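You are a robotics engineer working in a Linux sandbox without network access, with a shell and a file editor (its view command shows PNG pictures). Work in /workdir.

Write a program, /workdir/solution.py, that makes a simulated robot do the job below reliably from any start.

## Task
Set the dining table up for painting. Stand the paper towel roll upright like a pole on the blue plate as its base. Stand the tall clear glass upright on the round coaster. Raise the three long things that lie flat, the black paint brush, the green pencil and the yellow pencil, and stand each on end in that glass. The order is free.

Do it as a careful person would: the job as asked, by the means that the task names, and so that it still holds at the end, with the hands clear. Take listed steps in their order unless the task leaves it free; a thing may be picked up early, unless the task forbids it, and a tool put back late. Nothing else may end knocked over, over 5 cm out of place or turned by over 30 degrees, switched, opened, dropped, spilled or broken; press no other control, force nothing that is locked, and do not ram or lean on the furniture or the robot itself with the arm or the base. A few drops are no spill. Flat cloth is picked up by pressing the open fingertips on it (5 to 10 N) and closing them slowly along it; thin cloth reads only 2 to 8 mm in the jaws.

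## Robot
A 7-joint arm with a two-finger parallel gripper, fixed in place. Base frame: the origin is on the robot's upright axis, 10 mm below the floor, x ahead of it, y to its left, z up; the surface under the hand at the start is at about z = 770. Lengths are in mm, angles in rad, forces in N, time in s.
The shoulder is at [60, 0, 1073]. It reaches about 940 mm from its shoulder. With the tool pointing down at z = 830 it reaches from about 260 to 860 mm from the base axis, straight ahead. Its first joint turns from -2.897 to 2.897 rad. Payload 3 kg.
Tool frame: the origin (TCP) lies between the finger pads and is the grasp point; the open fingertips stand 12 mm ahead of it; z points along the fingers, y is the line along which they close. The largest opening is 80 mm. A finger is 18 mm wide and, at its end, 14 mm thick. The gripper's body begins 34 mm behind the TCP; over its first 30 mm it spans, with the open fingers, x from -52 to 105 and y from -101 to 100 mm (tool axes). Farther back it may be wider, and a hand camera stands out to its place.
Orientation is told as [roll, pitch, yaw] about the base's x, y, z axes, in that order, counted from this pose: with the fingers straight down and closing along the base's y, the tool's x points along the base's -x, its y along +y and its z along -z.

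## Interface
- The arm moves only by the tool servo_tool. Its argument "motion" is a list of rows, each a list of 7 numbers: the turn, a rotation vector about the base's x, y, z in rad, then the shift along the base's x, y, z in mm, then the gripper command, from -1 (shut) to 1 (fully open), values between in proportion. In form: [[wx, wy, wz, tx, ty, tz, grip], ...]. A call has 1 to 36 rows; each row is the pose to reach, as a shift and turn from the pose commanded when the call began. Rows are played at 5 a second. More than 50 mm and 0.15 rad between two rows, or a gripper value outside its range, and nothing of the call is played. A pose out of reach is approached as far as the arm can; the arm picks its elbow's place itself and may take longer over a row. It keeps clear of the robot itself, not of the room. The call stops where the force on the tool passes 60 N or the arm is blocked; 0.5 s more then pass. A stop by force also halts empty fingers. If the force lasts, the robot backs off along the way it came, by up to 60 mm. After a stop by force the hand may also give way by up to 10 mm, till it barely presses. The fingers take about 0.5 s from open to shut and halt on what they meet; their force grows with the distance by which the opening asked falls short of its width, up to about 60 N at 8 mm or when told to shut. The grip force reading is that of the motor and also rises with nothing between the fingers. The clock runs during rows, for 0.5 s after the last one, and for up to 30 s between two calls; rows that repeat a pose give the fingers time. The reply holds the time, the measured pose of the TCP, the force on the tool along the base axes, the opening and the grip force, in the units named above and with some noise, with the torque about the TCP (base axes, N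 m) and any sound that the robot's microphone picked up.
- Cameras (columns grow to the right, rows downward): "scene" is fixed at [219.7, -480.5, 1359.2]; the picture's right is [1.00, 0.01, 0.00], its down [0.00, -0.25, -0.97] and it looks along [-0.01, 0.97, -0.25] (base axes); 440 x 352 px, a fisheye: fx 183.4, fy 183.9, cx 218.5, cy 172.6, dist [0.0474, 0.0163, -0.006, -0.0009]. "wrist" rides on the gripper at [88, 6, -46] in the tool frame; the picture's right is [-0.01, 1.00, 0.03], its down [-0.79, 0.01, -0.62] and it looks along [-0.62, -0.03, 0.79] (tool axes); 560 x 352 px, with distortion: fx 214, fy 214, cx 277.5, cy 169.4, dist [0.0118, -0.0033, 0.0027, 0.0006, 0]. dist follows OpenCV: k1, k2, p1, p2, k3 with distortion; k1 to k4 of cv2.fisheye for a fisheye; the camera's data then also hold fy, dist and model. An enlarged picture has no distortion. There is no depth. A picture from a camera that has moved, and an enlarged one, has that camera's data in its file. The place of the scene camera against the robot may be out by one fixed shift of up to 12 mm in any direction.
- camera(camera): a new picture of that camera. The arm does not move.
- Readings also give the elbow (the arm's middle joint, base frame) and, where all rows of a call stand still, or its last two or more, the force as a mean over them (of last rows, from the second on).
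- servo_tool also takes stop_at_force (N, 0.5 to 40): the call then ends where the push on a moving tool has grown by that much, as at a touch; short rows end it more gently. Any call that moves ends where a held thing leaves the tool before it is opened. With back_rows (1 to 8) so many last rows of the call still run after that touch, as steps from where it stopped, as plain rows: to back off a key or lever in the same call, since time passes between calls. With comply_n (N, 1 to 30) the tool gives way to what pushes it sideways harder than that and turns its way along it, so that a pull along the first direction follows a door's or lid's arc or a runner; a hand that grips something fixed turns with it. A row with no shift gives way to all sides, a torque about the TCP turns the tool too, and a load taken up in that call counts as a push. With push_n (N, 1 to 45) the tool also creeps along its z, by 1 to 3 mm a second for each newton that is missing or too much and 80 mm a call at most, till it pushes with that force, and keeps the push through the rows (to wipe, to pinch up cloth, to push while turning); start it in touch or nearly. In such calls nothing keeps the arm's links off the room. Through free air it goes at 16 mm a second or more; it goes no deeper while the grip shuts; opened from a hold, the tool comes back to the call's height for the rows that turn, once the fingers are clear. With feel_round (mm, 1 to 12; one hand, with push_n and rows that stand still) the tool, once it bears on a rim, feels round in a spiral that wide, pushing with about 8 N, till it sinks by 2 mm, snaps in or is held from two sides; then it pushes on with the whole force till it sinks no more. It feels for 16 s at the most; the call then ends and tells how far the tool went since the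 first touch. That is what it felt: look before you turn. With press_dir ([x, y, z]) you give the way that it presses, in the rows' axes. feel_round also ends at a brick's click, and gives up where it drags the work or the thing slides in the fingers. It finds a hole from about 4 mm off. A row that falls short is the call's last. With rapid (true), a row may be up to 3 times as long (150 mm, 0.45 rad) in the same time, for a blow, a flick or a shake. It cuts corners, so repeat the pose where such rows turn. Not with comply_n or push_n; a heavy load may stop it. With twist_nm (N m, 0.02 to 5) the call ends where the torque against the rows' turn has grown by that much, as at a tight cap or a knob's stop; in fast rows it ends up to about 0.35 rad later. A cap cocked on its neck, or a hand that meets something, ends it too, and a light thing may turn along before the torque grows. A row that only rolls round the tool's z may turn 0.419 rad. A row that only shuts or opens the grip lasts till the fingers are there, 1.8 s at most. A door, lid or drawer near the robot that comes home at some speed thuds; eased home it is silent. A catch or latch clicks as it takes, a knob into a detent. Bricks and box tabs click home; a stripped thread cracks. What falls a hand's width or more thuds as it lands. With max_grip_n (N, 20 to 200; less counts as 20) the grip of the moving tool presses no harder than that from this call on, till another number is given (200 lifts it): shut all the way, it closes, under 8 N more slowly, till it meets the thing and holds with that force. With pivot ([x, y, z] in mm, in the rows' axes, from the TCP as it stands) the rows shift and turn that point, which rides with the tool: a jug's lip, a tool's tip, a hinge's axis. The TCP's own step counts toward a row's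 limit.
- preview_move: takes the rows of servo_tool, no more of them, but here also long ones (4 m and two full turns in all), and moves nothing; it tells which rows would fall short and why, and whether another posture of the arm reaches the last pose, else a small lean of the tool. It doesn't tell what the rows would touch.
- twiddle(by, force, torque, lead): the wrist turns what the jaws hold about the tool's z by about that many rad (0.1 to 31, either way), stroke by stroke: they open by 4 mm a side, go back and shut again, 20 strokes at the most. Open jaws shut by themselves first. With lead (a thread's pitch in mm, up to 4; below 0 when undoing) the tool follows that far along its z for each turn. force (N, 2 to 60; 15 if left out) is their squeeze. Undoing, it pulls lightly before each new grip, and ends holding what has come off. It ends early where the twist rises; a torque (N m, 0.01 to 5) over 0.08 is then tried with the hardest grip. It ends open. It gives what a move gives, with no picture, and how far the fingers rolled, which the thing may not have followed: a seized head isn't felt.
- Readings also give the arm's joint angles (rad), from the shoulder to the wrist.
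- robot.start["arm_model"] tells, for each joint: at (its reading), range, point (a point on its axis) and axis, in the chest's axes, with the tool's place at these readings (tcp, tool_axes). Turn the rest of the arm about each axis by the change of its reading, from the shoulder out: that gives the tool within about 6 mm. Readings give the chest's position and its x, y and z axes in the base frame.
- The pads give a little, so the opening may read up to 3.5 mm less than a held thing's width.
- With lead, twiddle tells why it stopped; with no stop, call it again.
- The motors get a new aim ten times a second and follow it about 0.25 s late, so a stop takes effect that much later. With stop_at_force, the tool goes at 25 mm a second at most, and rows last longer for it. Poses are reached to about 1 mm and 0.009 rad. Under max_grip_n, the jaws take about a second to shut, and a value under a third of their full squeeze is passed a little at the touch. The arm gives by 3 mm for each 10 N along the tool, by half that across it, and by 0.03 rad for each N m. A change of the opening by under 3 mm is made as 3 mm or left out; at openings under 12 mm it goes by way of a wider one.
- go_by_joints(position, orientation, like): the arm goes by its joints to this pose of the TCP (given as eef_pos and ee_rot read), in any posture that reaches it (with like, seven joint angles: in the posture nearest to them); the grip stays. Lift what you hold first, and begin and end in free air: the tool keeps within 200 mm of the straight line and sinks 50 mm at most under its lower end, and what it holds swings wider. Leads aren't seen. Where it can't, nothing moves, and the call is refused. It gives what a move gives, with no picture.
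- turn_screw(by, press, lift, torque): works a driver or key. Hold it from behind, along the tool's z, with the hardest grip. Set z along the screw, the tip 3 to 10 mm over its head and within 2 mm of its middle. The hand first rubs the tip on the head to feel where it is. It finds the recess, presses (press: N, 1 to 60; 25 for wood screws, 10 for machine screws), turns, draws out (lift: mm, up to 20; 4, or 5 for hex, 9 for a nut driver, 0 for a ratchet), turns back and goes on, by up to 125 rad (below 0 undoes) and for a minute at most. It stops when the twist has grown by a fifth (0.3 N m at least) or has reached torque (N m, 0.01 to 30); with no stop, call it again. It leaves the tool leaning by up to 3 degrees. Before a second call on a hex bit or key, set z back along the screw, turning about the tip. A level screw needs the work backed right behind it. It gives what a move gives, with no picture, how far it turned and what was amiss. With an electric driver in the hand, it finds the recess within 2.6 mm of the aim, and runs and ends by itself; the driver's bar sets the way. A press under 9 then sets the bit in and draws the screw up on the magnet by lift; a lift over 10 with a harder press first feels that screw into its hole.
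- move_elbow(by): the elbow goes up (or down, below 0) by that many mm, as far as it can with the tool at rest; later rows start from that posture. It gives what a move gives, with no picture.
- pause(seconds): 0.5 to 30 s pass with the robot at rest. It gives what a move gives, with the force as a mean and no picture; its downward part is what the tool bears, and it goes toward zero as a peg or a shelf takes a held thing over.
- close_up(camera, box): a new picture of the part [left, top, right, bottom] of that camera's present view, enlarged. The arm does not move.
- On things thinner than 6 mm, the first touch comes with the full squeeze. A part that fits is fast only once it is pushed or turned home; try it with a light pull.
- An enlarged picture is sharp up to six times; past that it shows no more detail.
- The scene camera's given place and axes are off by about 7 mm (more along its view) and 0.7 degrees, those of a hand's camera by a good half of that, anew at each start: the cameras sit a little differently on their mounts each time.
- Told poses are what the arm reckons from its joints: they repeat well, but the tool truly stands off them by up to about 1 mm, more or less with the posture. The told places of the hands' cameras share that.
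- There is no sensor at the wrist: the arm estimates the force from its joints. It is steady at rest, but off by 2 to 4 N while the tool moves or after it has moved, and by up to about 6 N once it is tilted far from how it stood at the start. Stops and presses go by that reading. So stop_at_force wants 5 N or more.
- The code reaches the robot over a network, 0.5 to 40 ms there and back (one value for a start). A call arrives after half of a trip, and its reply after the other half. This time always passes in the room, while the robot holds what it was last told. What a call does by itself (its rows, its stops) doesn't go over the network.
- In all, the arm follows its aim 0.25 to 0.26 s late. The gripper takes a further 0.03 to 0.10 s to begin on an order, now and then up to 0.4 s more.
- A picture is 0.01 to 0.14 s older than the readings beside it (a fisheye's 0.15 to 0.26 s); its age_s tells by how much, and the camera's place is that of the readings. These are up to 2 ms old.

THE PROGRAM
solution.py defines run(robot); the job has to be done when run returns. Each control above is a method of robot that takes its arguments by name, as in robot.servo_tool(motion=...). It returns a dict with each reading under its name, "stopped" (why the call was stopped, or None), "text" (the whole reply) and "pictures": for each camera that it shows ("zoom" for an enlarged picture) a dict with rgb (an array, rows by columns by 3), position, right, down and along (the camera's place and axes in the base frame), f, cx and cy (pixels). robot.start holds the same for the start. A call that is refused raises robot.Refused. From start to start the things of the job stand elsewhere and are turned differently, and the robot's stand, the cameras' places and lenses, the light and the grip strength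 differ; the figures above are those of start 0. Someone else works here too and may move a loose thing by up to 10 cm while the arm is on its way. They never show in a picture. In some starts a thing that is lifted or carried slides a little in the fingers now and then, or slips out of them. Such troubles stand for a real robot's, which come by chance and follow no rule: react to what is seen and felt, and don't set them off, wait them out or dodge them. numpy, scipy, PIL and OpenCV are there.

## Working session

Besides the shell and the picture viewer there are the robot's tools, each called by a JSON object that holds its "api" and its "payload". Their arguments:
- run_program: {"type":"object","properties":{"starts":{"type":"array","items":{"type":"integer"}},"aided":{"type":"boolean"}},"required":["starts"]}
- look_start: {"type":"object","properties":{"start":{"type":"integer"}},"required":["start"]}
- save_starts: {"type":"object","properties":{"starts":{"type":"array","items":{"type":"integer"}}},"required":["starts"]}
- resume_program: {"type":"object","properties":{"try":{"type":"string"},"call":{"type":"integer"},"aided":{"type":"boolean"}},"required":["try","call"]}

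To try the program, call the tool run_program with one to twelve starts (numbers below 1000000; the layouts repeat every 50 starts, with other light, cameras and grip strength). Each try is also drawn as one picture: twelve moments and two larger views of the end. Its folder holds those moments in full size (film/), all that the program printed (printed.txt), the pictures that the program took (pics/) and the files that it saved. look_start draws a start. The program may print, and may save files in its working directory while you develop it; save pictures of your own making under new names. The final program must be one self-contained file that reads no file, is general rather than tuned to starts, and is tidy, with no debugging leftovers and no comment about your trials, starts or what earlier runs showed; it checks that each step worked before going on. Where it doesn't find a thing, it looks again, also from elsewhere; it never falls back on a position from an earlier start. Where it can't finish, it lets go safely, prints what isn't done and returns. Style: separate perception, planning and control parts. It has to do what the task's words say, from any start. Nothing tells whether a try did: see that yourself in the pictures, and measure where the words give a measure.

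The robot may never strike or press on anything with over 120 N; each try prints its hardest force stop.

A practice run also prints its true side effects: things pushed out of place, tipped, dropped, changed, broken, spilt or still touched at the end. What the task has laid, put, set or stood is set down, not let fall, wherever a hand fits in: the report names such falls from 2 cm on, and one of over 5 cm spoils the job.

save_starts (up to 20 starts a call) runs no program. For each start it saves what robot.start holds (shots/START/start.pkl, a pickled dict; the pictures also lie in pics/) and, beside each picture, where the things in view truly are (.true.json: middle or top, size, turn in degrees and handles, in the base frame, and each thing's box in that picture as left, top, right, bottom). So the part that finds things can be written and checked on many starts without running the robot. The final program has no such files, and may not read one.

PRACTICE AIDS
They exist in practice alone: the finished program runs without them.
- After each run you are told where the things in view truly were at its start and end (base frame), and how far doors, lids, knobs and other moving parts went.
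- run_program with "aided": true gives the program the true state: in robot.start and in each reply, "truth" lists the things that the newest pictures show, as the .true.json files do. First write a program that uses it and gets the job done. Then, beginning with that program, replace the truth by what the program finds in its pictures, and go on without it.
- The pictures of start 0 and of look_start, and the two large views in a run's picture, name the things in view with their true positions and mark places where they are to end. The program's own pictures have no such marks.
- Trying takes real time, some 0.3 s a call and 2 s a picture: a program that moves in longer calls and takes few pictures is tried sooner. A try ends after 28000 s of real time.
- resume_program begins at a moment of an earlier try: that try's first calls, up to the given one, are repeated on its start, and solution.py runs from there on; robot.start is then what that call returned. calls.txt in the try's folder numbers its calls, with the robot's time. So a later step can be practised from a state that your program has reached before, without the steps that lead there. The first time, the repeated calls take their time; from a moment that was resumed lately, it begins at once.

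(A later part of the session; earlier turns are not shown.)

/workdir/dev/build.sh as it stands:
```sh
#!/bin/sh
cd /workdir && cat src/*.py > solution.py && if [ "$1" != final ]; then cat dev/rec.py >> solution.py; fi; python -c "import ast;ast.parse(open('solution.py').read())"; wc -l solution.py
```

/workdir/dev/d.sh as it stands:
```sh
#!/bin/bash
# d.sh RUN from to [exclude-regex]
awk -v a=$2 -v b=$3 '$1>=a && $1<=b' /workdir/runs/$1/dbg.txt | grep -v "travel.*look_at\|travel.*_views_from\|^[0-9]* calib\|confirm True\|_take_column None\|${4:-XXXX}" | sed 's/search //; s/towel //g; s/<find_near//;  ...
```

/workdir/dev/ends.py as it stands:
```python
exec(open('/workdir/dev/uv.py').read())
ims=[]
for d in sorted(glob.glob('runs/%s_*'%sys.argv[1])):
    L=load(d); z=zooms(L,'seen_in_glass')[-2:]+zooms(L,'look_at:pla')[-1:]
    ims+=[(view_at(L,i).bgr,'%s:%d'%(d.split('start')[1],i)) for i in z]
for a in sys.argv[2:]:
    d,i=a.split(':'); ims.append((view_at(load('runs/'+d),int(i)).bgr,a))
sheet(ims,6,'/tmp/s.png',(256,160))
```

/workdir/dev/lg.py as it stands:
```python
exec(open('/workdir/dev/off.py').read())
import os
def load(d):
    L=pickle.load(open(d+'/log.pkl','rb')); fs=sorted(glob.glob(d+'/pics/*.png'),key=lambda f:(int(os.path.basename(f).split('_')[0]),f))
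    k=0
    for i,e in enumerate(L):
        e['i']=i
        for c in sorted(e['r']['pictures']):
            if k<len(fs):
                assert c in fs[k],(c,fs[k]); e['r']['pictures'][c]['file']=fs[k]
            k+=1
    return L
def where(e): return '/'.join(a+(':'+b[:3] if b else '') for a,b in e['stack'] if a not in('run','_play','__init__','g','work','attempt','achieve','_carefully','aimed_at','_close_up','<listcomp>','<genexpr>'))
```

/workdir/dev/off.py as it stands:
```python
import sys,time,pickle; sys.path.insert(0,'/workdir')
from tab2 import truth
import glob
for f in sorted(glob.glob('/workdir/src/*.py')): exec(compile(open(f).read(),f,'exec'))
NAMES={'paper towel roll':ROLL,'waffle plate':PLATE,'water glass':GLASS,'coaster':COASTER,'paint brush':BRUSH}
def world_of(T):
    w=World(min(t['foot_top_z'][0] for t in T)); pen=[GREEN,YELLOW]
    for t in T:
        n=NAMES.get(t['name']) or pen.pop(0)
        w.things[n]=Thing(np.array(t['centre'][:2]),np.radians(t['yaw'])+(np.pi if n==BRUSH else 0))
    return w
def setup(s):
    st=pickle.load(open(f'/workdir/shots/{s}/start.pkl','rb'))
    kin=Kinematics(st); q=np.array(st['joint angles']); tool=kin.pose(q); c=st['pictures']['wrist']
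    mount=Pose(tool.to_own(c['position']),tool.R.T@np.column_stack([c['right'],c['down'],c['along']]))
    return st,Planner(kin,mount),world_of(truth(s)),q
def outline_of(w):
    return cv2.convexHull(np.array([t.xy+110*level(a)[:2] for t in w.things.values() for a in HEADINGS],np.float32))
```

```bash
cd /workdir && grep -H "left the tool" runs/*/printed.txt | sed 's/runs\///; s/\/printed.txt//; s/the arm was stopped: stopped in //; s/: the held thing left.*//' | tr '\n' ';'; echo; for r in 038_start491 038_start496 037_start476 037_start482; do echo == $r; grep -n "left the tool" runs/$r/calls.txt | cut -c1-200; done; head -c 600 runs/038_start496/calls.txt; cat dev/show.py
```

```text
011_start36:green pencil TROUBLE lift stopped stopped in row 4;011_start36:green pencil TROUBLE swing stopped the held thing left the tool; the commanded pose is now the measured one;013_start0:towel roll TROUBLE carry stopped stopped in row 4;013_start0:green pencil TROUBLE lift stopped stopped in row 4;013_start10:<run_path>.Trouble: swing stopped the held thing left the tool; the commanded pose is now the measured one;013_start6:yellow pencil TROUBLE swing stopped the held thing left the tool; the commanded pose is now the measured one;013_start6:yellow pencil TROUBLE lift stopped stopped in row 4;013_start6:brush TROUBLE lift stopped stopped in row 4;015_start400:glass: row 5;015_start400:yellow pencil: the arm was stopped;015_start400:yellow pencil: row 4;015_start401:the arm was stopped;015_start410:green pencil: the arm was stopped;015_start422:the arm was stopped;021_start401:green pencil: row 4;022_start452:yellow pencil: row 4;022_start462:green pencil: row 4;031_start466:green pencil: the arm was stopped;031_start467:green pencil: row 4;031_start467:yellow pencil: the arm was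 stopped;031_start468:yellow pencil: the arm was stopped;037_start476:brush: row 4;037_start482:brush: row 4;038_start491:brush: row 4;038_start496:brush: row 4;038_start496:brush: row 4;
== 038_start491
== 038_start496
== 037_start476
== 037_start482
1 2.1 s go_by_joints
2 2.1 s close_up
3 2.2 s close_up
4 2.2 s close_up
5 2.2 s close_up
6 3.9 s go_by_joints
7 4.9 s go_by_joints
8 4.9 s close_up
9 4.9 s close_up
10 4.9 s close_up
11 5.0 s close_up
12 6.8 s go_by_joints
13 7.7 s go_by_joints
14 7.8 s close_up
15 7.8 s close_up
16 7.8 s close_up
17 7.8 s close_up
18 8.8 s go_by_joints
19 10.6 s go_by_joints
20 10.6 s close_up
21 10.7 s close_up
22 10.7 s close_up
23 10.7 s close_up
24 12.3 s go_by_joints
25 13.3 s go_by_joints
26 13.3 s close_up
27 13.4 s close_up
28 13.4 s close_up
29 13.4 s close_up
30 16.3 s go_by_joints
31 18.8 s go_by_jexec(open('/workdir/dev/lg.py').read())
L=load(sys.argv[1]); a,b=int(sys.argv[2]),int(sys.argv[3]); names=sys.argv[4:]
for e in L[a:b+1]:
    r=e['r']; o=[e['i'],where(e)[-34:]]
    if 'eef_pos' in r and e['call']!='close_up': o+=['t%.1f'%r['clock'],np.round(r['eef_pos']),'F',np.round(r['contact_force'],1),'w',r['gripper_width'],(r['stopped'] or '')[11:32]]
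    if 'zoom' in r['pictures']: o.append(os.path.basename(r['pictures']['zoom'].get('file','?')))
    for t in r.get('truth',[]):
        if any(n in t['name'] for n in names): o+=[t['name'][:7],[int(x) for x in t['centre']],t['tilt'],int(t['foot_top_z'][0])]
    print(*o)
```

```bash
cd /workdir && export OMP_NUM_THREADS=1 && cat > /tmp/bs.py <<'E'
exec(open('/workdir/dev/lg.py').read())
import glob
for d in sorted(glob.glob('runs/03[78]_*')):
    try: L=load(d)
    except Exception as ex: print(d,ex); continue
    out=[]
    for k,e in enumerate(L):
        r=e['r']; w=where(e)
        if 'grip' in w and '_take_stick' in w and r['gripper_width']>30:
            n=L[k+1]['r']
            out.append('%d w%.1f f%.0f ->w%.1f dz%.0f %s'%(e['i'],r['gripper_width'],r['finger_force'],n['gripper_width'],n['eef_pos'][2]-r['eef_pos'][2],'LOST '+str(n.get('sound','')) if n['stopped'] else ''))
    print(d[5:],out)
E
python /tmp/bs.py
```

```text
037_start476 ['180 w49.6 f29 ->w0.0 dz58 LOST ', '196 w49.6 f29 ->w49.6 dz59 ']
037_start477 ['165 w49.5 f40 ->w49.5 dz59 ']
037_start478 ['176 w49.0 f44 ->w49.0 dz60 ']
037_start479 []
037_start480 ['159 w49.2 f44 ->w49.2 dz59 ']
037_start481 ['172 w49.3 f40 ->w49.3 dz60 ']
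037_start482 ['161 w49.2 f41 ->w0.0 dz60 LOST ', '178 w49.2 f41 ->w49.2 dz60 ']
037_start483 ['68 w50.5 f31 ->w50.5 dz59 ', '217 w49.6 f31 ->w49.6 dz59 ']
037_start484 []
037_start485 ['166 w49.1 f41 ->w49.1 dz60 ']
037_start486 ['207 w30.4 f48 ->w30.4 dz60 ', '229 w49.5 f49 ->w49.5 dz60 ']
037_start487 ['173 w49.2 f46 ->w49.2 dz59 ']
038_start479 ['204 w49.1 f40 ->w49.1 dz59 ']
038_start484 ['173 w49.0 f52 ->w49.0 dz59 ']
038_start488 ['207 w49.5 f47 ->w49.5 dz60 ']
038_start489 ['168 w49.5 f54 ->w49.5 dz59 ']
038_start490 ['186 w49.2 f41 ->w49.2 dz60 ']
038_start491 ['184 w49.7 f24 ->w0.0 dz58 LOST ', '197 w49.7 f24 ->w49.7 dz60 ']
038_start492 ['182 w49.4 f51 ->w49.4 dz59 ']
038_start493 ['165 w49.3 f54 ->w49.3 dz59 ']
038_start494 ['175 w49.6 f35 ->w49.6 dz60 ']
038_start495 ['178 w49.6 f55 ->w49.6 dz59 ']
038_start496 ['167 w49.8 f42 ->w0.0 dz59 LOST ', '180 w49.8 f42 ->w10.0 dz60 LOST ', '193 w49.8 f42 ->w49.8 dz60 ']
038_start497 ['60 w50.8 f33 ->w50.8 dz59 ', '178 w49.7 f33 ->w49.7 dz59 ']
```

```bash
cd /workdir && export OMP_NUM_THREADS=1 && dev/d.sh 038_start496 160 195; dev/d.sh 038_start491 178 198; dev/d.sh 037_start482 155 179;  dev/d.sh 037_start476 174 197; python dev/show.py runs/038_start496 163 172; cat > /tmp/x.py <<'E'
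exec(open('/workdir/dev/lg.py').read())
L=load('runs/038_start496')
for i in (168,181,194): print(L[i]['r']['text'][:700]); print()
E
python /tmp/x.py; ls runs/038_start496
```

```text
161 travel <_approach Move(c2.1 h303 t0.50);165 touch <_fingers_to_table 0.72;167 grip <_take_stick 49.80;168 PRINT brush: the arm was stopped: stopped in row 4: the held thing left the tool; the commanded pose is now the measured one;174 brush 0.87 (561.1 -302.1 h302);176 travel <_approach Move(c2.0 h302 t0.30);178 touch <_fingers_to_table 0.44;180 grip <_take_stick 49.80;181 PRINT brush: the arm was stopped: stopped in row 4: the held thing left the tool; the commanded pose is now the measured one;187 brush 0.87 (555.9 -302.4 h302);189 travel <_approach Move(c2.0 h302 t0.30);191 touch <_fingers_to_table 0.44;193 grip <_take_stick 49.80;
178 brush 0.76 (419.4 -176.7 h96);180 travel <_approach Move(c4.2 h96 t0.70);182 touch <_fingers_to_table 0.44;184 grip <_take_stick 49.70;185 PRINT brush: the arm was stopped: stopped in row 4: the held thing left the tool; the commanded pose is now the measured one;191 brush 0.74 (420.6 -176.1 h96);193 travel <_approach Move(c4.2 h96 t0.70);195 touch <_fingers_to_table 0.44;197 grip <_take_stick 49.70;
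157 travel <_approach Move(c2.4 h259 t0.50);159 touch <_fingers_to_table 0.57;161 grip <_take_stick 49.20;162 PRINT brush: the arm was stopped: stopped in row 4: the held thing left the tool; the commanded pose is now the measured one;170 brush 0.81 (414.5 -197.0 h258);174 travel <_approach Move(c2.5 h258 t0.50);176 touch <_fingers_to_table 0.47;178 grip <_take_stick 49.20;
176 travel <_approach Move(c2.9 h6 t0.30);178 touch <_fingers_to_table 0.63;180 grip <_take_stick 49.60;181 PRINT brush: the arm was stopped: stopped in row 4: the held thing left the tool; the commanded pose is now the measured one;189 brush 0.88 (538.5 48.0 h5);192 travel <_approach Move(c2.9 h5 t0.30);194 touch <_fingers_to_table 0.53;196 grip <_take_stick 49.60;197 PRINT REFUSED go_by_joints<f it found no way there; nothing moved;
163 /_fingers_to_table/touch_down/feel t271.0 [ 523. -235.  786.] F [1.4 1.6 0.2] w 72.0 row 15: the force on 
164 fingers_to_table/touch_down/follow t271.7 [ 523. -235.  789.] F [-0.1 -0.4 -1.3] w 72.0 
165 /_fingers_to_table/touch_down/feel t273.8 [ 523. -235.  780.] F [-0.2 -1.   1.3] w 72.0 row 8: the force on t
166 :bru/_fingers_to_table/move/follow t274.5 [ 523. -235.  780.] F [-0.4 -0.8  1.5] w 72.0 
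167 ove_stick:bru/_take_stick:bru/grip t275.8 [ 523. -236.  780.] F [-0.6 -1.8  1.2] w 49.8 
168 ck:bru/_take_stick:bru/move/follow t277.4 [ 522. -235.  839.] F [ 1.1 -1.1 -1.5] w 0.0 row 4: the held thing
169 recover:bru/holds_something t278.9 [ 522. -235.  839.] F [ 1.5 -0.6 -1.5] w 0.0 
170 recover:bru/holds_something t280.4 [ 522. -235.  839.] F [ 1.6 -0.6 -1.3] w 0.0 
171 recover:bru/_withdraw/follow t281.9 [ 522. -235.  899.] F [ 1.8 -1.  -1.3] w 0.0 
172 recover:bru/_withdraw/open_to t283.2 [ 522. -235.  899.] F [ 1.8 -1.1 -1.3] w 80.0 
calls.txt
dbg.txt
film
film.png
log.pkl
pics
printed.txt
solution.pyTraceback (most recent call last):
  File "/tmp/x.py", line 3, in <module>
    for i in (168,181,194): print(L[i]['r']['text'][:700]); print()
                                  ~~~~~~~~~^^^^^^^^
KeyError: 'text'
```

```bash
cd /workdir && dev/build.sh final && awk 'length>100{print FILENAME": "FNR}' solution.py; python -m pyflakes solution.py 2>&1 | head; python - <<'E'
import ast,re,collections
s=open('solution.py').read(); t=ast.parse(s)
defs=set()
for n in ast.walk(t):
    if isinstance(n,(ast.FunctionDef,ast.ClassDef)): defs.add(n.name)
for n in t.body:
    if isinstance(n,ast.Assign):
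        for x in ast.walk(n):
            if isinstance(x,ast.Name) and isinstance(x.ctx,ast.Store): defs.add(x.id)
    if isinstance(n,(ast.Import,ast.ImportFrom)):
        for a in n.names: defs.add(a.asname or a.name)
w=collections.Counter(re.findall(r'\w+',s))
print([d for d in defs if w[d]<2])
# unused args / locals
for f in ast.walk(t):
    if isinstance(f,ast.FunctionDef):
        loads={x.id for x in ast.walk(f) if isinstance(x,ast.Name) and isinstance(x.ctx,ast.Load)}
        stores={x.id for x in ast.walk(f) if isinstance(x,ast.Name) and isinstance(x.ctx,ast.Store)}|{a.arg for a in f.args.args}
        u=stores-loads-{'_','self','cls'}
        if u: print(f.name,u)
E
grep -n "open(\|import os\|pickle\|truth\|start [0-9]" solution.py; grep -n "#" solution.py | grep -v "# ==\|# ----" | cut -c1-140
```

```text
2070 solution.py
python3.13: No module named pyflakes
['run']
20:# The things and geometry
33:SEAT = {PLATE: 14.0, COASTER: 7.0}      # height at which a base carries its load
34:CENTRED = {ROLL: 20.0, GLASS: 12.0}     # how far each may stand off the middle of its base
35:CORE_RADIUS = 19.5                      # of the hole in the roll's card tube
36:RING = {GLASS: 34.5, COASTER: 37.1}     # radius of the dark line that each of them shows
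37:GLASS_FLOOR = 9.0                       # thickness of the glass's bottom
38:GLASS_FOOT = 29.0                       # and its radius
39:# The brush's half width along its length, from the bristles' end to the handle's end.
42:FERRULE = (-52.0, -14.0)                # where the brush's metal band begins and ends
43:PAINTED = 135.0                         # length of a pencil's coloured part
44:SPREAD = {BRUSH: 80.0, GREEN: 45.0, YELLOW: 45.0}   # how far each may lean out of the glass
148:    standing: dict = field(default_factory=dict)   # ends of the sticks, from the glass's foot
149:    lifted: set = field(default_factory=set)       # sticks that were taken off the table
150:    outline: np.ndarray = None                     # of the part of the table top that was seen
151:    wood: np.ndarray = None                        # the table top's colour
211:# Perception
215:GOOD_FIT = 0.5          # from this fit on (1 is perfect) a thing counts as found
216:IN_GLASS_FIT = 0.35     # the same for a stick that is seen through the glass
737:# Planning
740:HEADROOM = 800.0        # the arm stays this near the table top, under the lamp
744:# The brush is held so high that the fingers stay over the tops of the pencils in the glass.
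748:CLEARANCE = 15.0        # under the carried roll or glass: a drop from there doesn't topple it
749:LOW = 30.0              # they are carried over lower things and round taller ones
750:# For tilts of the hand: how deep under the top of the roll or glass the TCP can be, and how far
751:# short of its axis.
766:        self.low[1] = max(self.low[1], -1.0)     # the elbow stays off the mast behind it
767:        self.low[3] = max(self.low[3], 0.55)     # and is never quite stretched
768:        self.high[3] = min(self.high[3], 2.82)   # or quite folded
1387:# Control
1390:TOUCH_LEAD = 0.6        # a touch is felt this far before the fingertips' told place
1404:        self.aim = self.pose            # the commanded pose, from which rows count
1405:        self.opening = self.width       # the commanded opening
1406:        self.load = NO_LOAD             # balls that fill out a held stick
1528:# The job
1531:OVERVIEW_STEP = 0.6     # the angle between two views from near the robot outwards
1532:# Further views of the table, as arguments of Planner.cross_view; the first three cover most.
1652:                if name in PENCILS:     # glare may hide a part of its paint in one view
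1764:        self.hold = None        # the grasp by which a thing has been lifted
1765:        self.leeway = {ROLL: 5.0, GLASS: 8.0}       # how early each may touch its base
```

```bash
cd /workdir && cp solution.py dev/final_candidate.py && dev/build.sh; df -h /workdir | tail -1
```

```text
2119 solution.py
/dev/vda        252G  4.6G   77G   6% /
```

{"api": "run_program", "payload": {"starts": [498,499,500,501,502,503,504,505,506,507,508,509]}}

```text
start 498: the program ran to its end; ended at 409 s after 241 calls; force stops 0; side effects: none; picture: runs/039_start498/film.png
truly, at the start (base frame, mm): paper towel roll middle [864.0, 180.0, 906.0], turned -6.0 degrees; waffle plate middle [772.0, -283.0, 779.0], turned -79.0 degrees; water glass middle [794.0, 402.0, 837.0], turned -115.0 degrees; coaster middle [608.0, 6.0, 770.0], turned -35.0 degrees; paint brush middle [457.0, -224.0, 775.0], turned -95.0 degrees; pencil middle [623.0, 408.0, 770.0], turned -58.0 degrees; pencil middle [480.0, 337.0, 770.0], turned 50.0 degrees
truly, at the end (base frame, mm): paper towel roll middle [772.0, -283.0, 921.0], turned -5.0 degrees; waffle plate middle [772.0, -283.0, 779.0], turned -79.0 degrees; water glass middle [608.0, 9.0, 844.0], turned 156.0 degrees; coaster middle [608.0, 6.0, 770.0], turned -35.0 degrees; paint brush middle [606.0, 0.0, 892.0], turned -67.0 degrees; pencil middle [592.0, 17.0, 865.0], turned 41.0 degrees; pencil middle [614.0, -5.0, 865.0], turned -125.0 degrees
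towel roll: it does not bear where it should
green pencil: the fingers stand 0 mm apart
The table is set up for painting.

start 499: the program ran to its end; ended at 495 s after 298 calls; force stops 0; side effects: none; picture: runs/039_start499/film.png
truly, at the start (base frame, mm): paper towel roll middle [890.0, -18.0, 905.0], turned -22.0 degrees; waffle plate middle [820.0, -321.0, 778.0], turned 17.0 degrees; water glass middle [585.0, 353.0, 836.0], turned -25.0 degrees; coaster middle [461.0, 77.0, 769.0], turned -50.0 degrees; paint brush middle [486.0, -300.0, 774.0], turned -177.0 degrees; pencil middle [652.0, 242.0, 770.0], turned 84.0 degrees; pencil middle [602.0, 198.0, 770.0], turned -109.0 degrees
truly, at the end (base frame, mm): paper towel roll middle [820.0, -322.0, 919.0], turned -23.0 degrees; waffle plate middle [820.0, -321.0, 778.0], turned 17.0 degrees; water glass middle [462.0, 75.0, 843.0], turned -24.0 degrees; coaster middle [461.0, 77.0, 769.0], turned -50.0 degrees; paint brush middle [465.0, 76.0, 892.0], turned 168.0 degrees; pencil middle [466.0, 58.0, 865.0], turned -14.0 degrees; pencil middle [482.0, 76.0, 865.0], turned -61.0 degrees
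yellow pencil: it did not come down on the glass's floor
REFUSED go_by_joints it found no way there; nothing moved
brush: the arm was stopped: the held thing left the tool; the commanded pose is now the measured one
brush: the arm was stopped: the held thing left the tool; the commanded pose is now the measured one
REFUSED go_by_joints it found no way there; nothing moved
The table is set up for painting.

start 500: the program ran to its end; ended at 351 s after 209 calls; force stops 0; side effects: none; picture: runs/039_start500/film.png
truly, at the start (base frame, mm): paper towel roll middle [930.0, -127.0, 909.0], turned -68.0 degrees; waffle plate middle [463.0, -316.0, 782.0], turned 75.0 degrees; water glass middle [827.0, 341.0, 840.0], turned -133.0 degrees; coaster middle [672.0, -10.0, 773.0], turned -169.0 degrees; paint brush middle [405.0, -22.0, 778.0], turned -22.0 degrees; pencil middle [536.0, 393.0, 774.0], turned -68.0 degrees; pencil middle [413.0, 271.0, 774.0], turned 69.0 degrees
truly, at the end (base frame, mm): paper towel roll middle [463.0, -316.0, 923.0], turned -159.0 degrees; waffle plate middle [463.0, -316.0, 782.0], turned 75.0 degrees; water glass middle [673.0, -11.0, 847.0], turned 152.0 degrees; coaster middle [672.0, -10.0, 773.0], turned -169.0 degrees; paint brush middle [673.0, -19.0, 896.0], turned 90.0 degrees; pencil middle [676.0, 13.0, 871.0], turned -123.0 degrees; pencil middle [654.0, 3.0, 871.0], turned 146.0 degrees
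towel roll: the fingers met something on their way down
The table is set up for painting.

start 501: the program ran to its end; ended at 335 s after 210 calls; force stops 0; side effects: none; picture: runs/039_start501/film.png
truly, at the start (base frame, mm): paper towel roll middle [793.0, -125.0, 893.0], turned -97.0 degrees; waffle plate middle [776.0, -346.0, 766.0], turned -79.0 degrees; water glass middle [783.0, 7.0, 824.0], turned -53.0 degrees; coaster middle [596.0, -65.0, 757.0], turned -162.0 degrees; paint brush middle [418.0, -259.0, 762.0], turned 116.0 degrees; pencil middle [757.0, 209.0, 757.0], turned -151.0 degrees; pencil middle [491.0, 182.0, 757.0], turned 3.0 degrees
truly, at the end (base frame, mm): paper towel roll middle [773.0, -351.0, 907.0], turned -90.0 degrees; waffle plate middle [773.0, -353.0, 766.0], turned -80.0 degrees; water glass middle [596.0, -65.0, 831.0], turned -53.0 degrees; coaster middle [596.0, -65.0, 757.0], turned -162.0 degrees; paint brush middle [595.0, -60.0, 879.0], turned 91.0 degrees; pencil middle [584.0, -47.0, 854.0], turned -169.0 degrees; pencil middle [591.0, -46.0, 853.0], turned 167.0 degrees
REFUSED go_by_joints it found no way there; nothing moved
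The table is set up for painting.

start 502: the program ran to its end; ended at 393 s after 228 calls; force stops 0; side effects: none; picture: runs/039_start502/film.png
truly, at the start (base frame, mm): paper towel roll middle [874.0, 152.0, 891.0], turned 79.0 degrees; waffle plate middle [819.0, -274.0, 765.0], turned -171.0 degrees; water glass middle [845.0, 381.0, 822.0], turned -126.0 degrees; coaster middle [625.0, -4.0, 755.0], turned 170.0 degrees; paint brush middle [483.0, -255.0, 760.0], turned -49.0 degrees; pencil middle [745.0, 368.0, 756.0], turned 108.0 degrees; pencil middle [494.0, 161.0, 756.0], turned -134.0 degrees
truly, at the end (base frame, mm): paper towel roll middle [819.0, -276.0, 905.0], turned 77.0 degrees; waffle plate middle [820.0, -276.0, 765.0], turned -170.0 degrees; water glass middle [626.0, -6.0, 829.0], turned 129.0 degrees; coaster middle [625.0, -4.0, 755.0], turned 170.0 degrees; paint brush middle [625.0, -8.0, 878.0], turned 91.0 degrees; pencil middle [625.0, 18.0, 854.0], turned -90.0 degrees; pencil middle [607.0, 8.0, 854.0], turned -34.0 degrees
yellow pencil: the fingers stand 1 mm apart
The table is set up for painting.

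start 503: the program ran to its end; ended at 328 s after 194 calls; force stops 0; side effects: none; picture: runs/039_start503/film.png
truly, at the start (base frame, mm): paper towel roll middle [842.0, 121.0, 901.0], turned -160.0 degrees; waffle plate middle [821.0, -248.0, 774.0], turned -179.0 degrees; water glass middle [686.0, 322.0, 832.0], turned 14.0 degrees; coaster middle [591.0, -99.0, 765.0], turned -6.0 degrees; paint brush middle [500.0, 74.0, 770.0], turned -108.0 degrees; pencil middle [557.0, 500.0, 765.0], turned -43.0 degrees; pencil middle [459.0, 254.0, 765.0], turned 21.0 degrees
truly, at the end (base frame, mm): paper towel roll middle [821.0, -248.0, 915.0], turned -161.0 degrees; waffle plate middle [821.0, -248.0, 774.0], turned -180.0 degrees; water glass middle [592.0, -100.0, 839.0], turned 14.0 degrees; coaster middle [591.0, -99.0, 765.0], turned -6.0 degrees; paint brush middle [594.0, -110.0, 888.0], turned 89.0 degrees; pencil middle [593.0, -76.0, 863.0], turned -103.0 degrees; pencil middle [611.0, -86.0, 863.0], turned 39.0 degrees
The table is set up for painting.

start 504: the program ran to its end; ended at 346 s after 205 calls; force stops 0; side effects: none; picture: runs/039_start504/film.png
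truly, at the start (base frame, mm): paper towel roll middle [876.0, 144.0, 905.0], turned 76.0 degrees; waffle plate middle [662.0, -317.0, 778.0], turned -155.0 degrees; water glass middle [683.0, 279.0, 835.0], turned 175.0 degrees; coaster middle [657.0, -71.0, 769.0], turned 163.0 degrees; paint brush middle [400.0, -156.0, 773.0], turned 63.0 degrees; pencil middle [557.0, 263.0, 769.0], turned 51.0 degrees; pencil middle [474.0, 121.0, 769.0], turned -160.0 degrees
truly, at the end (base frame, mm): paper towel roll middle [663.0, -318.0, 918.0], turned 78.0 degrees; waffle plate middle [664.0, -318.0, 778.0], turned -156.0 degrees; water glass middle [657.0, -71.0, 842.0], turned 175.0 degrees; coaster middle [657.0, -71.0, 769.0], turned 163.0 degrees; paint brush middle [649.0, -67.0, 891.0], turned 40.0 degrees; pencil middle [659.0, -88.0, 863.0], turned -146.0 degrees; pencil middle [664.0, -79.0, 861.0], turned 85.0 degrees
The table is set up for painting.

start 505: the program ran to its end; ended at 442 s after 276 calls; force stops 0; side effects: none; picture: runs/039_start505/film.png
truly, at the start (base frame, mm): paper towel roll middle [943.0, 48.0, 901.0], turned -96.0 degrees; waffle plate middle [655.0, -208.0, 774.0], turned 60.0 degrees; water glass middle [801.0, 247.0, 831.0], turned 139.0 degrees; coaster middle [613.0, 292.0, 765.0], turned 6.0 degrees; paint brush middle [478.0, 23.0, 770.0], turned -17.0 degrees; pencil middle [764.0, 464.0, 765.0], turned 98.0 degrees; pencil middle [492.0, 314.0, 765.0], turned -49.0 degrees
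truly, at the end (base frame, mm): paper towel roll middle [656.0, -218.0, 914.0], turned -150.0 degrees; waffle plate middle [657.0, -221.0, 774.0], turned 60.0 degrees; water glass middle [611.0, 297.0, 838.0], turned 125.0 degrees; coaster middle [613.0, 292.0, 765.0], turned 6.0 degrees; paint brush middle [617.0, 291.0, 885.0], turned -45.0 degrees; pencil middle [603.0, 310.0, 863.0], turned 130.0 degrees
REFUSED go_by_joints it found no way there; nothing moved
The table is set up for painting.

start 506: the program ran to its end; ended at 398 s after 272 calls; force stops 0; side effects: none; picture: runs/039_start506/film.png
truly, at the start (base frame, mm): paper towel roll middle [466.0, -777.0, 899.0], turned -102.0 degrees; waffle plate middle [220.0, -669.0, 772.0], turned -53.0 degrees; water glass middle [592.0, -357.0, 830.0], turned 99.0 degrees; coaster middle [588.0, -521.0, 763.0], turned -58.0 degrees; paint brush middle [190.0, -400.0, 768.0], turned 21.0 degrees; pencil middle [724.0, -208.0, 763.0], turned -107.0 degrees; pencil middle [565.0, -135.0, 763.0], turned -172.0 degrees
truly, at the end (base frame, mm): paper towel roll middle [219.0, -670.0, 912.0], turned -112.0 degrees; waffle plate middle [220.0, -670.0, 772.0], turned -52.0 degrees; water glass middle [589.0, -520.0, 837.0], turned 99.0 degrees; coaster middle [588.0, -521.0, 763.0], turned -58.0 degrees; paint brush middle [582.0, -522.0, 886.0], turned 30.0 degrees
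The table is set up for painting.

start 507: the program ran to its end; ended at 613 s after 383 calls; force stops 0; side effects: none; picture: runs/039_start507/film.png
truly, at the start (base frame, mm): paper towel roll middle [852.0, -158.0, 897.0], turned 103.0 degrees; waffle plate middle [606.0, -315.0, 770.0], turned 88.0 degrees; water glass middle [740.0, 209.0, 827.0], turned 46.0 degrees; coaster middle [515.0, 85.0, 761.0], turned 154.0 degrees; paint brush middle [430.0, -133.0, 765.0], turned 96.0 degrees; pencil middle [400.0, 158.0, 761.0], turned 106.0 degrees
truly, at the end (base frame, mm): paper towel roll middle [607.0, -315.0, 909.0], turned 87.0 degrees; waffle plate middle [607.0, -315.0, 770.0], turned 88.0 degrees; water glass middle [520.0, 80.0, 834.0], turned 43.0 degrees; coaster middle [515.0, 85.0, 761.0], turned 154.0 degrees; paint brush middle [516.0, 81.0, 883.0], turned 169.0 degrees; pencil middle [520.0, 69.0, 854.0], turned 40.0 degrees
REFUSED go_by_joints it found no way there; nothing moved
REFUSED go_by_joints it found no way there; nothing moved
REFUSED go_by_joints it found no way there; nothing moved
green pencil: it did not come down on the glass's floor
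green pencil: the arm has no free way
The table is set up for painting.

start 508: the program ran to its end; ended at 436 s after 269 calls; force stops 0; side effects: none; picture: runs/039_start508/film.png
truly, at the start (base frame, mm): paper towel roll middle [852.0, -25.0, 891.0], turned -161.0 degrees; waffle plate middle [867.0, -238.0, 764.0], turned 26.0 degrees; water glass middle [806.0, 464.0, 821.0], turned -53.0 degrees; coaster middle [562.0, -86.0, 755.0], turned -28.0 degrees; paint brush middle [419.0, 41.0, 760.0], turned -14.0 degrees; pencil middle [468.0, 196.0, 755.0], turned 4.0 degrees
truly, at the end (base frame, mm): paper towel roll middle [869.0, -240.0, 905.0], turned -160.0 degrees; waffle plate middle [869.0, -240.0, 764.0], turned 26.0 degrees; water glass middle [563.0, -85.0, 828.0], turned -173.0 degrees; coaster middle [562.0, -86.0, 755.0], turned -28.0 degrees; paint brush middle [564.0, -92.0, 877.0], turned 91.0 degrees
towel roll: the towel roll is no longer where it was
The table is set up for painting.

start 509: the program ran to its end; ended at 335 s after 208 calls; force stops 0; side effects: none; picture: runs/039_start509/film.png
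truly, at the start (base frame, mm): paper towel roll middle [843.0, -16.0, 904.0], turned -44.0 degrees; waffle plate middle [580.0, -320.0, 777.0], turned -80.0 degrees; water glass middle [674.0, 296.0, 835.0], turned -114.0 degrees; coaster middle [725.0, 149.0, 768.0], turned 90.0 degrees; paint brush middle [564.0, -100.0, 773.0], turned 174.0 degrees; pencil middle [552.0, 417.0, 768.0], turned 63.0 degrees; pencil middle [480.0, 113.0, 768.0], turned -104.0 degrees
truly, at the end (base frame, mm): paper towel roll middle [584.0, -323.0, 917.0], turned -75.0 degrees; waffle plate middle [583.0, -323.0, 777.0], turned -78.0 degrees; water glass middle [726.0, 149.0, 841.0], turned -114.0 degrees; coaster middle [726.0, 149.0, 768.0], turned 90.0 degrees; paint brush middle [724.0, 142.0, 890.0], turned 91.0 degrees; pencil middle [726.0, 172.0, 866.0], turned 91.0 degrees; pencil middle [707.0, 164.0, 866.0], turned -49.0 degrees
REFUSED go_by_joints it found no way there; nothing moved
The table is set up for painting.
```

```bash
cd /workdir && export OMP_NUM_THREADS=1 OPENBLAS_NUM_THREADS=1 && python dev/ends.py 039; grep -n "PRINT" runs/039_start499/dbg.txt runs/039_start507/dbg.txt runs/039_start498/dbg.txt runs/039_start500/dbg.txt | cut -c1-150
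```

```text
runs/039_start499/dbg.txt:105:172 PRINT yellow pencil: it did not come down on the glass's floor<_carefully yellow pencil: it did not come down on the
runs/039_start499/dbg.txt:106:175 PRINT REFUSED go_by_joints<f it found no way there; nothing moved
runs/039_start499/dbg.txt:131:227 PRINT brush: the arm was stopped: the held thing left the tool; the commanded pose is now the measured one<_carefull
runs/039_start499/dbg.txt:140:247 PRINT brush: the arm was stopped: the held thing left the tool; the commanded pose is now the measured one<_carefull
runs/039_start499/dbg.txt:151:268 PRINT REFUSED go_by_joints<f it found no way there; nothing moved
runs/039_start499/dbg.txt:172:296 PRINT The table is set up for painting.<run The table is set up for painting.
runs/039_start507/dbg.txt:128:231 PRINT REFUSED go_by_joints<f it found no way there; nothing moved
runs/039_start507/dbg.txt:129:232 PRINT REFUSED go_by_joints<f it found no way there; nothing moved
runs/039_start507/dbg.txt:187:303 PRINT REFUSED go_by_joints<f it found no way there; nothing moved
runs/039_start507/dbg.txt:192:311 PRINT green pencil: it did not come down on the glass's floor<_carefully green pencil: it did not come down on the g
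runs/039_start507/dbg.txt:193:313 PRINT green pencil<attempt the arm has no free way
runs/039_start507/dbg.txt:229:380 PRINT The table is set up for painting.<run The table is set up for painting.
runs/039_start498/dbg.txt:36:69 PRINT towel roll: it does not bear where it should<_carefully towel roll: it does not bear where it should
runs/039_start498/dbg.txt:83:135 PRINT green pencil: the fingers stand 0 mm apart<_carefully green pencil: the fingers stand 0 mm apart
runs/039_start498/dbg.txt:149:241 PRINT The table is set up for painting.<run The table is set up for painting.
runs/039_start500/dbg.txt:32:58 PRINT towel roll: the fingers met something on their way down<_carefully towel roll: the fingers met something on thei
runs/039_start500/dbg.txt:137:209 PRINT The table is set up for painting.<run The table is set up for painting.
```

View /tmp/s.png

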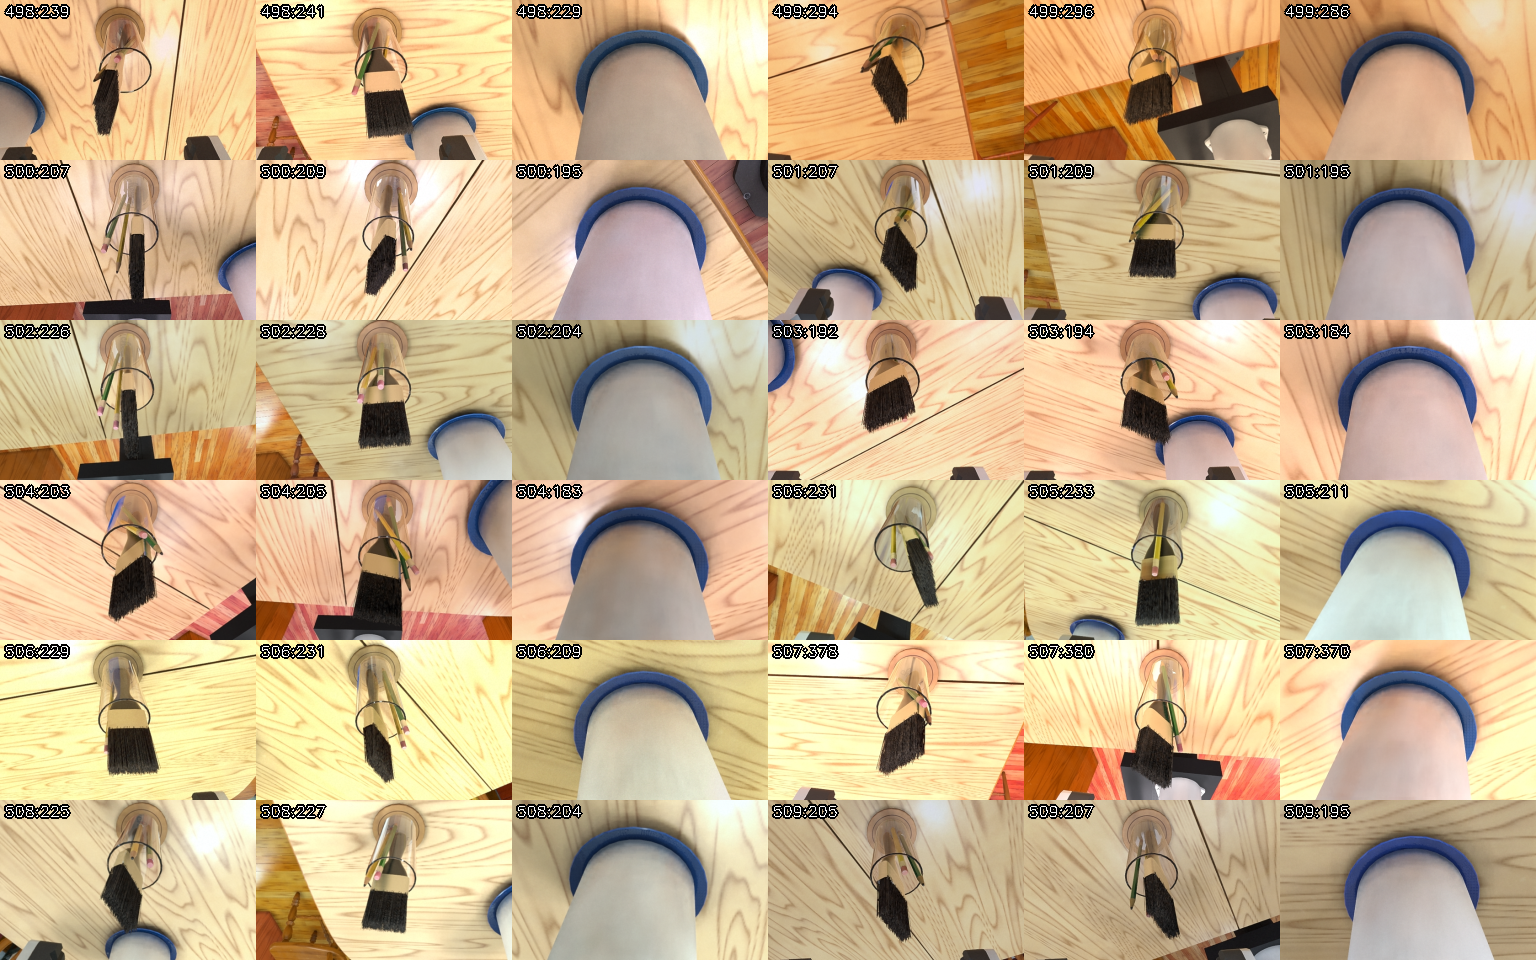

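```bash
cd /workdir && export OMP_NUM_THREADS=1 && dev/d.sh 039_start499 150 285; python dev/show.py runs/039_start499 155 180;  python dev/show.py runs/039_start499 220 229; python dev/show.py runs/039_start499 241 249
```

```text
154 IN green 0.57 [[-13,8,9],[-32,12,180]];156 yellow 0.93 (655.0 59.8 h5);158 yellow 0.92 (655.2 60.2 h6);160 travel <_approach Move(c1.8 h186 t0.30);162 touch <_fingers_to_table 0.52;164 grip <_take_stick 6.40;167 glass 0.80 (460.9 79.3);169 travel <_insert Move(c1.3 h315 t0.30);171 touch <_insert None;172 PRINT yellow: it did not come down on the glass's floor;175 PRINT REFUSED go_by_joints<f it found no way there; nothing moved;177 travel <_lay_stick Move(c1.9 h-17 t0.30);180 touch <_lay_stick 3.82;190 yellow 0.94 (520.1 -141.2 h163);192 yellow 0.95 (520.0 -141.1 h163);194 travel <_approach Move(c1.9 h163 t0.30);196 touch <_fingers_to_table 0.42;198 grip <_take_stick 5.80;201 glass 0.77 (461.7 75.8);203 travel <_insert Move(c1.3 h315 t0.30);207 touch <_insert 9.13;217 IN green 0.47 [[13,7,9],[11,-37,175]];217 IN yellow 0.85 [[-4,22,9],[27,-31,170]];219 brush 0.90 (485.1 -299.9 h3);221 travel <_approach Move(c3.5 h3 t0.50);223 touch <_fingers_to_table 0.50;225 grip <_take_stick 49.30;227 PRINT brush: the arm was stopped: the held thing left the tool; the commanded pose is now the measured one;236 brush:T 0.75 (490.2 -320.3 h3);238 brush 0.90 (490.6 -320.4 h3);240 travel <_approach Move(c3.5 h3 t0.50);242 touch <_fingers_to_table 0.50;244 grip <_take_stick 49.30;247 PRINT brush: the arm was stopped: the held thing left the tool; the commanded pose is now the measured one;256 brush:T 0.67 (544.1 -81.2 h198);258 brush 0.82 (544.2 -79.5 h198);260 travel <_approach Move(c2.8 h198 t0.50);262 touch <_fingers_to_table 0.50;264 grip <_take_stick 49.30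;267 glass 0.80 (461.6 75.7);268 PRINT REFUSED go_by_joints<f it found no way there; nothing moved;270 travel <_insert Move(c2.5 h0 t0.50);274 touch <_insert 12.73;284 IN brush 0.79 [[0,0,9],[0,-17,228]];284 IN green 0.50 [[13,-8,9],[-26,-28,175]];284 IN yellow 0.70 [[4,22,9],[-30,-27,170]];
155 r:yel/look_at:yel/travel/_swing_to t248.4 [ 663.  127. 1018.] F [ 0.3  0.3 -0.4] w 79.8 
156 d_near:yel/look_at:yel/view_of:yel 182_zoom.png
157 r:yel/look_at:yel/travel/_swing_to t250.7 [ 663.  -85. 1111.] F [-0.5 -0.3 -1.1] w 79.8 
158 d_near:yel/look_at:yel/view_of:yel 184_zoom.png
159 ke_stick:yel/_approach:yel/open_to t252.7 [ 663.  -85. 1110.] F [-0.4 -0.3 -0.9] w 25.8 
160 yel/_approach:yel/travel/_swing_to t255.9 [723.  68. 840.] F [ 1.2  1.8 -1.2] w 25.8 
161 proach:yel/confirm:yel/view_of:yel 188_zoom.png
162 /_fingers_to_table/touch_down/feel t260.4 [723.  67. 780.] F [-0.2 -0.7 -0.2] w 25.8 row 20: the force on 
163 :yel/_fingers_to_table/move/follow t261.1 [723.  67. 780.] F [ 0.2 -0.6 -0.5] w 25.8 
164 ove_stick:yel/_take_stick:yel/grip t262.4 [723.  67. 780.] F [ 0.4 -0.7 -0.9] w 6.4 
165 ck:yel/_take_stick:yel/move/follow t263.7 [723.  66. 840.] F [-1.4 -0.4 -1.1] w 6.1 
166 r:gla/look_at:gla/travel/_swing_to t265.6 [ 591.   92. 1011.] F [ 1.1  0.  -1. ] w 6.1 
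167 d_near:gla/look_at:gla/view_of:gla 194_zoom.png
168 k:yel/_insert:yel/travel/_swing_to t269.7 [ 582.  129. 1201.] F [-0.4  0.8  0.6] w 6.1 
169 k:yel/_insert:yel/travel/_swing_to t271.3 [ 466.  100. 1141.] F [0.8 1.5 0.6] w 6.1 
170 ck:yel/_insert:yel/touch_down/feel t279.0 [466. 100. 961.] F [ 0.3  2.  -0.3] w 6.1 
171 ck:yel/_insert:yel/touch_down/feel t282.5 [466. 100. 926.] F [-2.   2.7  1.1] w 6.1 
172 _stick:yel/_insert:yel/move/follow t285.8 [ 466.  100. 1140.] F [-0.9  1.2 -0.2] w 6.1 
173 recover:yel/holds_something t287.4 [ 466.  100. 1140.] F [-1.1  1.1  0. ] w 6.1 
174 recover:yel/_lay_aside:yel/follow t288.2 [ 466.  100. 1201.] F [-1.5  2.4 -2.5] w 6.1 
175 el/_lay_stick:yel/travel/_swing_to t291.2 [ 586. -250. 1078.] F [-1.4  1.1  0.4] w 6.1 
176 _stick:yel/travel/_swing_to/follow t296.1 [ 573. -149. 1034.] F [ 1.4  0.3 -0.3] w 6.1 
177 el/_lay_stick:yel/travel/_swing_to t297.8 [ 454. -122.  840.] F [0.  0.4 0.6] w 6.1 
178 yel/_lay_stick:yel/touch_down/feel t301.8 [ 453. -122.  784.] F [ 0.2  1.5 -1.7] w 6.1 row 17: the force on 
179 l/_lay_stick:yel/touch_down/follow t302.5 [ 454. -122.  787.] F [ 0.5  2.3 -2. ] w 6.1 
180 yel/_lay_stick:yel/touch_down/feel t304.0 [ 453. -122.  784.] F [ 1.   1.6 -1.5] w 6.1 row 5: the force on t
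220 ke_stick:bru/_approach:bru/open_to t373.0 [ 553. -307. 1027.] F [ 0.2  0.6 -1.1] w 71.9 
221 bru/_approach:bru/travel/_swing_to t376.0 [ 407. -305.  840.] F [ 2.   1.3 -1.9] w 71.9 
222 proach:bru/confirm:bru/view_of:bru 257_zoom.png
223 /_fingers_to_table/touch_down/feel t380.5 [ 407. -305.  781.] F [ 1.9  2.9 -0.9] w 71.9 row 20: the force on 
224 :bru/_fingers_to_table/move/follow t381.2 [ 407. -305.  781.] F [ 1.8  3.  -0.8] w 71.9 
225 ove_stick:bru/_take_stick:bru/grip t382.5 [ 407. -305.  781.] F [ 1.8  3.2 -0.7] w 49.3 
226 ck:bru/_take_stick:bru/move/follow t383.8 [ 407. -304.  840.] F [ 0.9  1.8 -3.9] w 49.3 
227 r:gla/look_at:gla/travel/_swing_to t385.2 [ 408. -304.  874.] F [-0.3  0.8 -1.7] w 0.0 ing left the tool; th
228 recover:bru/holds_something t386.7 [ 408. -304.  874.] F [-0.3  1.  -3.2] w 0.0 
229 recover:bru/holds_something t388.2 [ 408. -304.  874.] F [-0.4  0.9 -3.1] w 0.0 
241 proach:bru/confirm:bru/view_of:bru 277_zoom.png
242 /_fingers_to_table/touch_down/feel t407.7 [ 413. -326.  781.] F [-0.7  1.3 -1.9] w 71.9 row 20: the force on 
243 :bru/_fingers_to_table/move/follow t408.4 [ 413. -326.  781.] F [-0.4  1.3 -2.2] w 71.9 
244 ove_stick:bru/_take_stick:bru/grip t409.7 [ 413. -326.  781.] F [-0.8  1.1 -1.6] w 49.3 
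245 ck:bru/_take_stick:bru/move/follow t411.0 [ 412. -324.  840.] F [ 0.3  0.6 -2. ] w 49.3 
246 r:gla/look_at:gla/travel/_swing_to t414.4 [ 361. -314. 1036.] F [-1.6  2.2 -2.4] w 49.3 
247 r:gla/look_at:gla/travel/_swing_to t416.6 [ 580.   -3. 1018.] F [ 0.1 10.9 -3.5] w 0.0 ing left the tool; th
248 recover:bru/holds_something t418.1 [ 580.  -15. 1020.] F [-0.3  0.4 -0.6] w 0.0 
249 recover:bru/holds_something t419.6 [ 580.  -15. 1020.] F [-0.3  0.2 -0.8] w 0.0 
```

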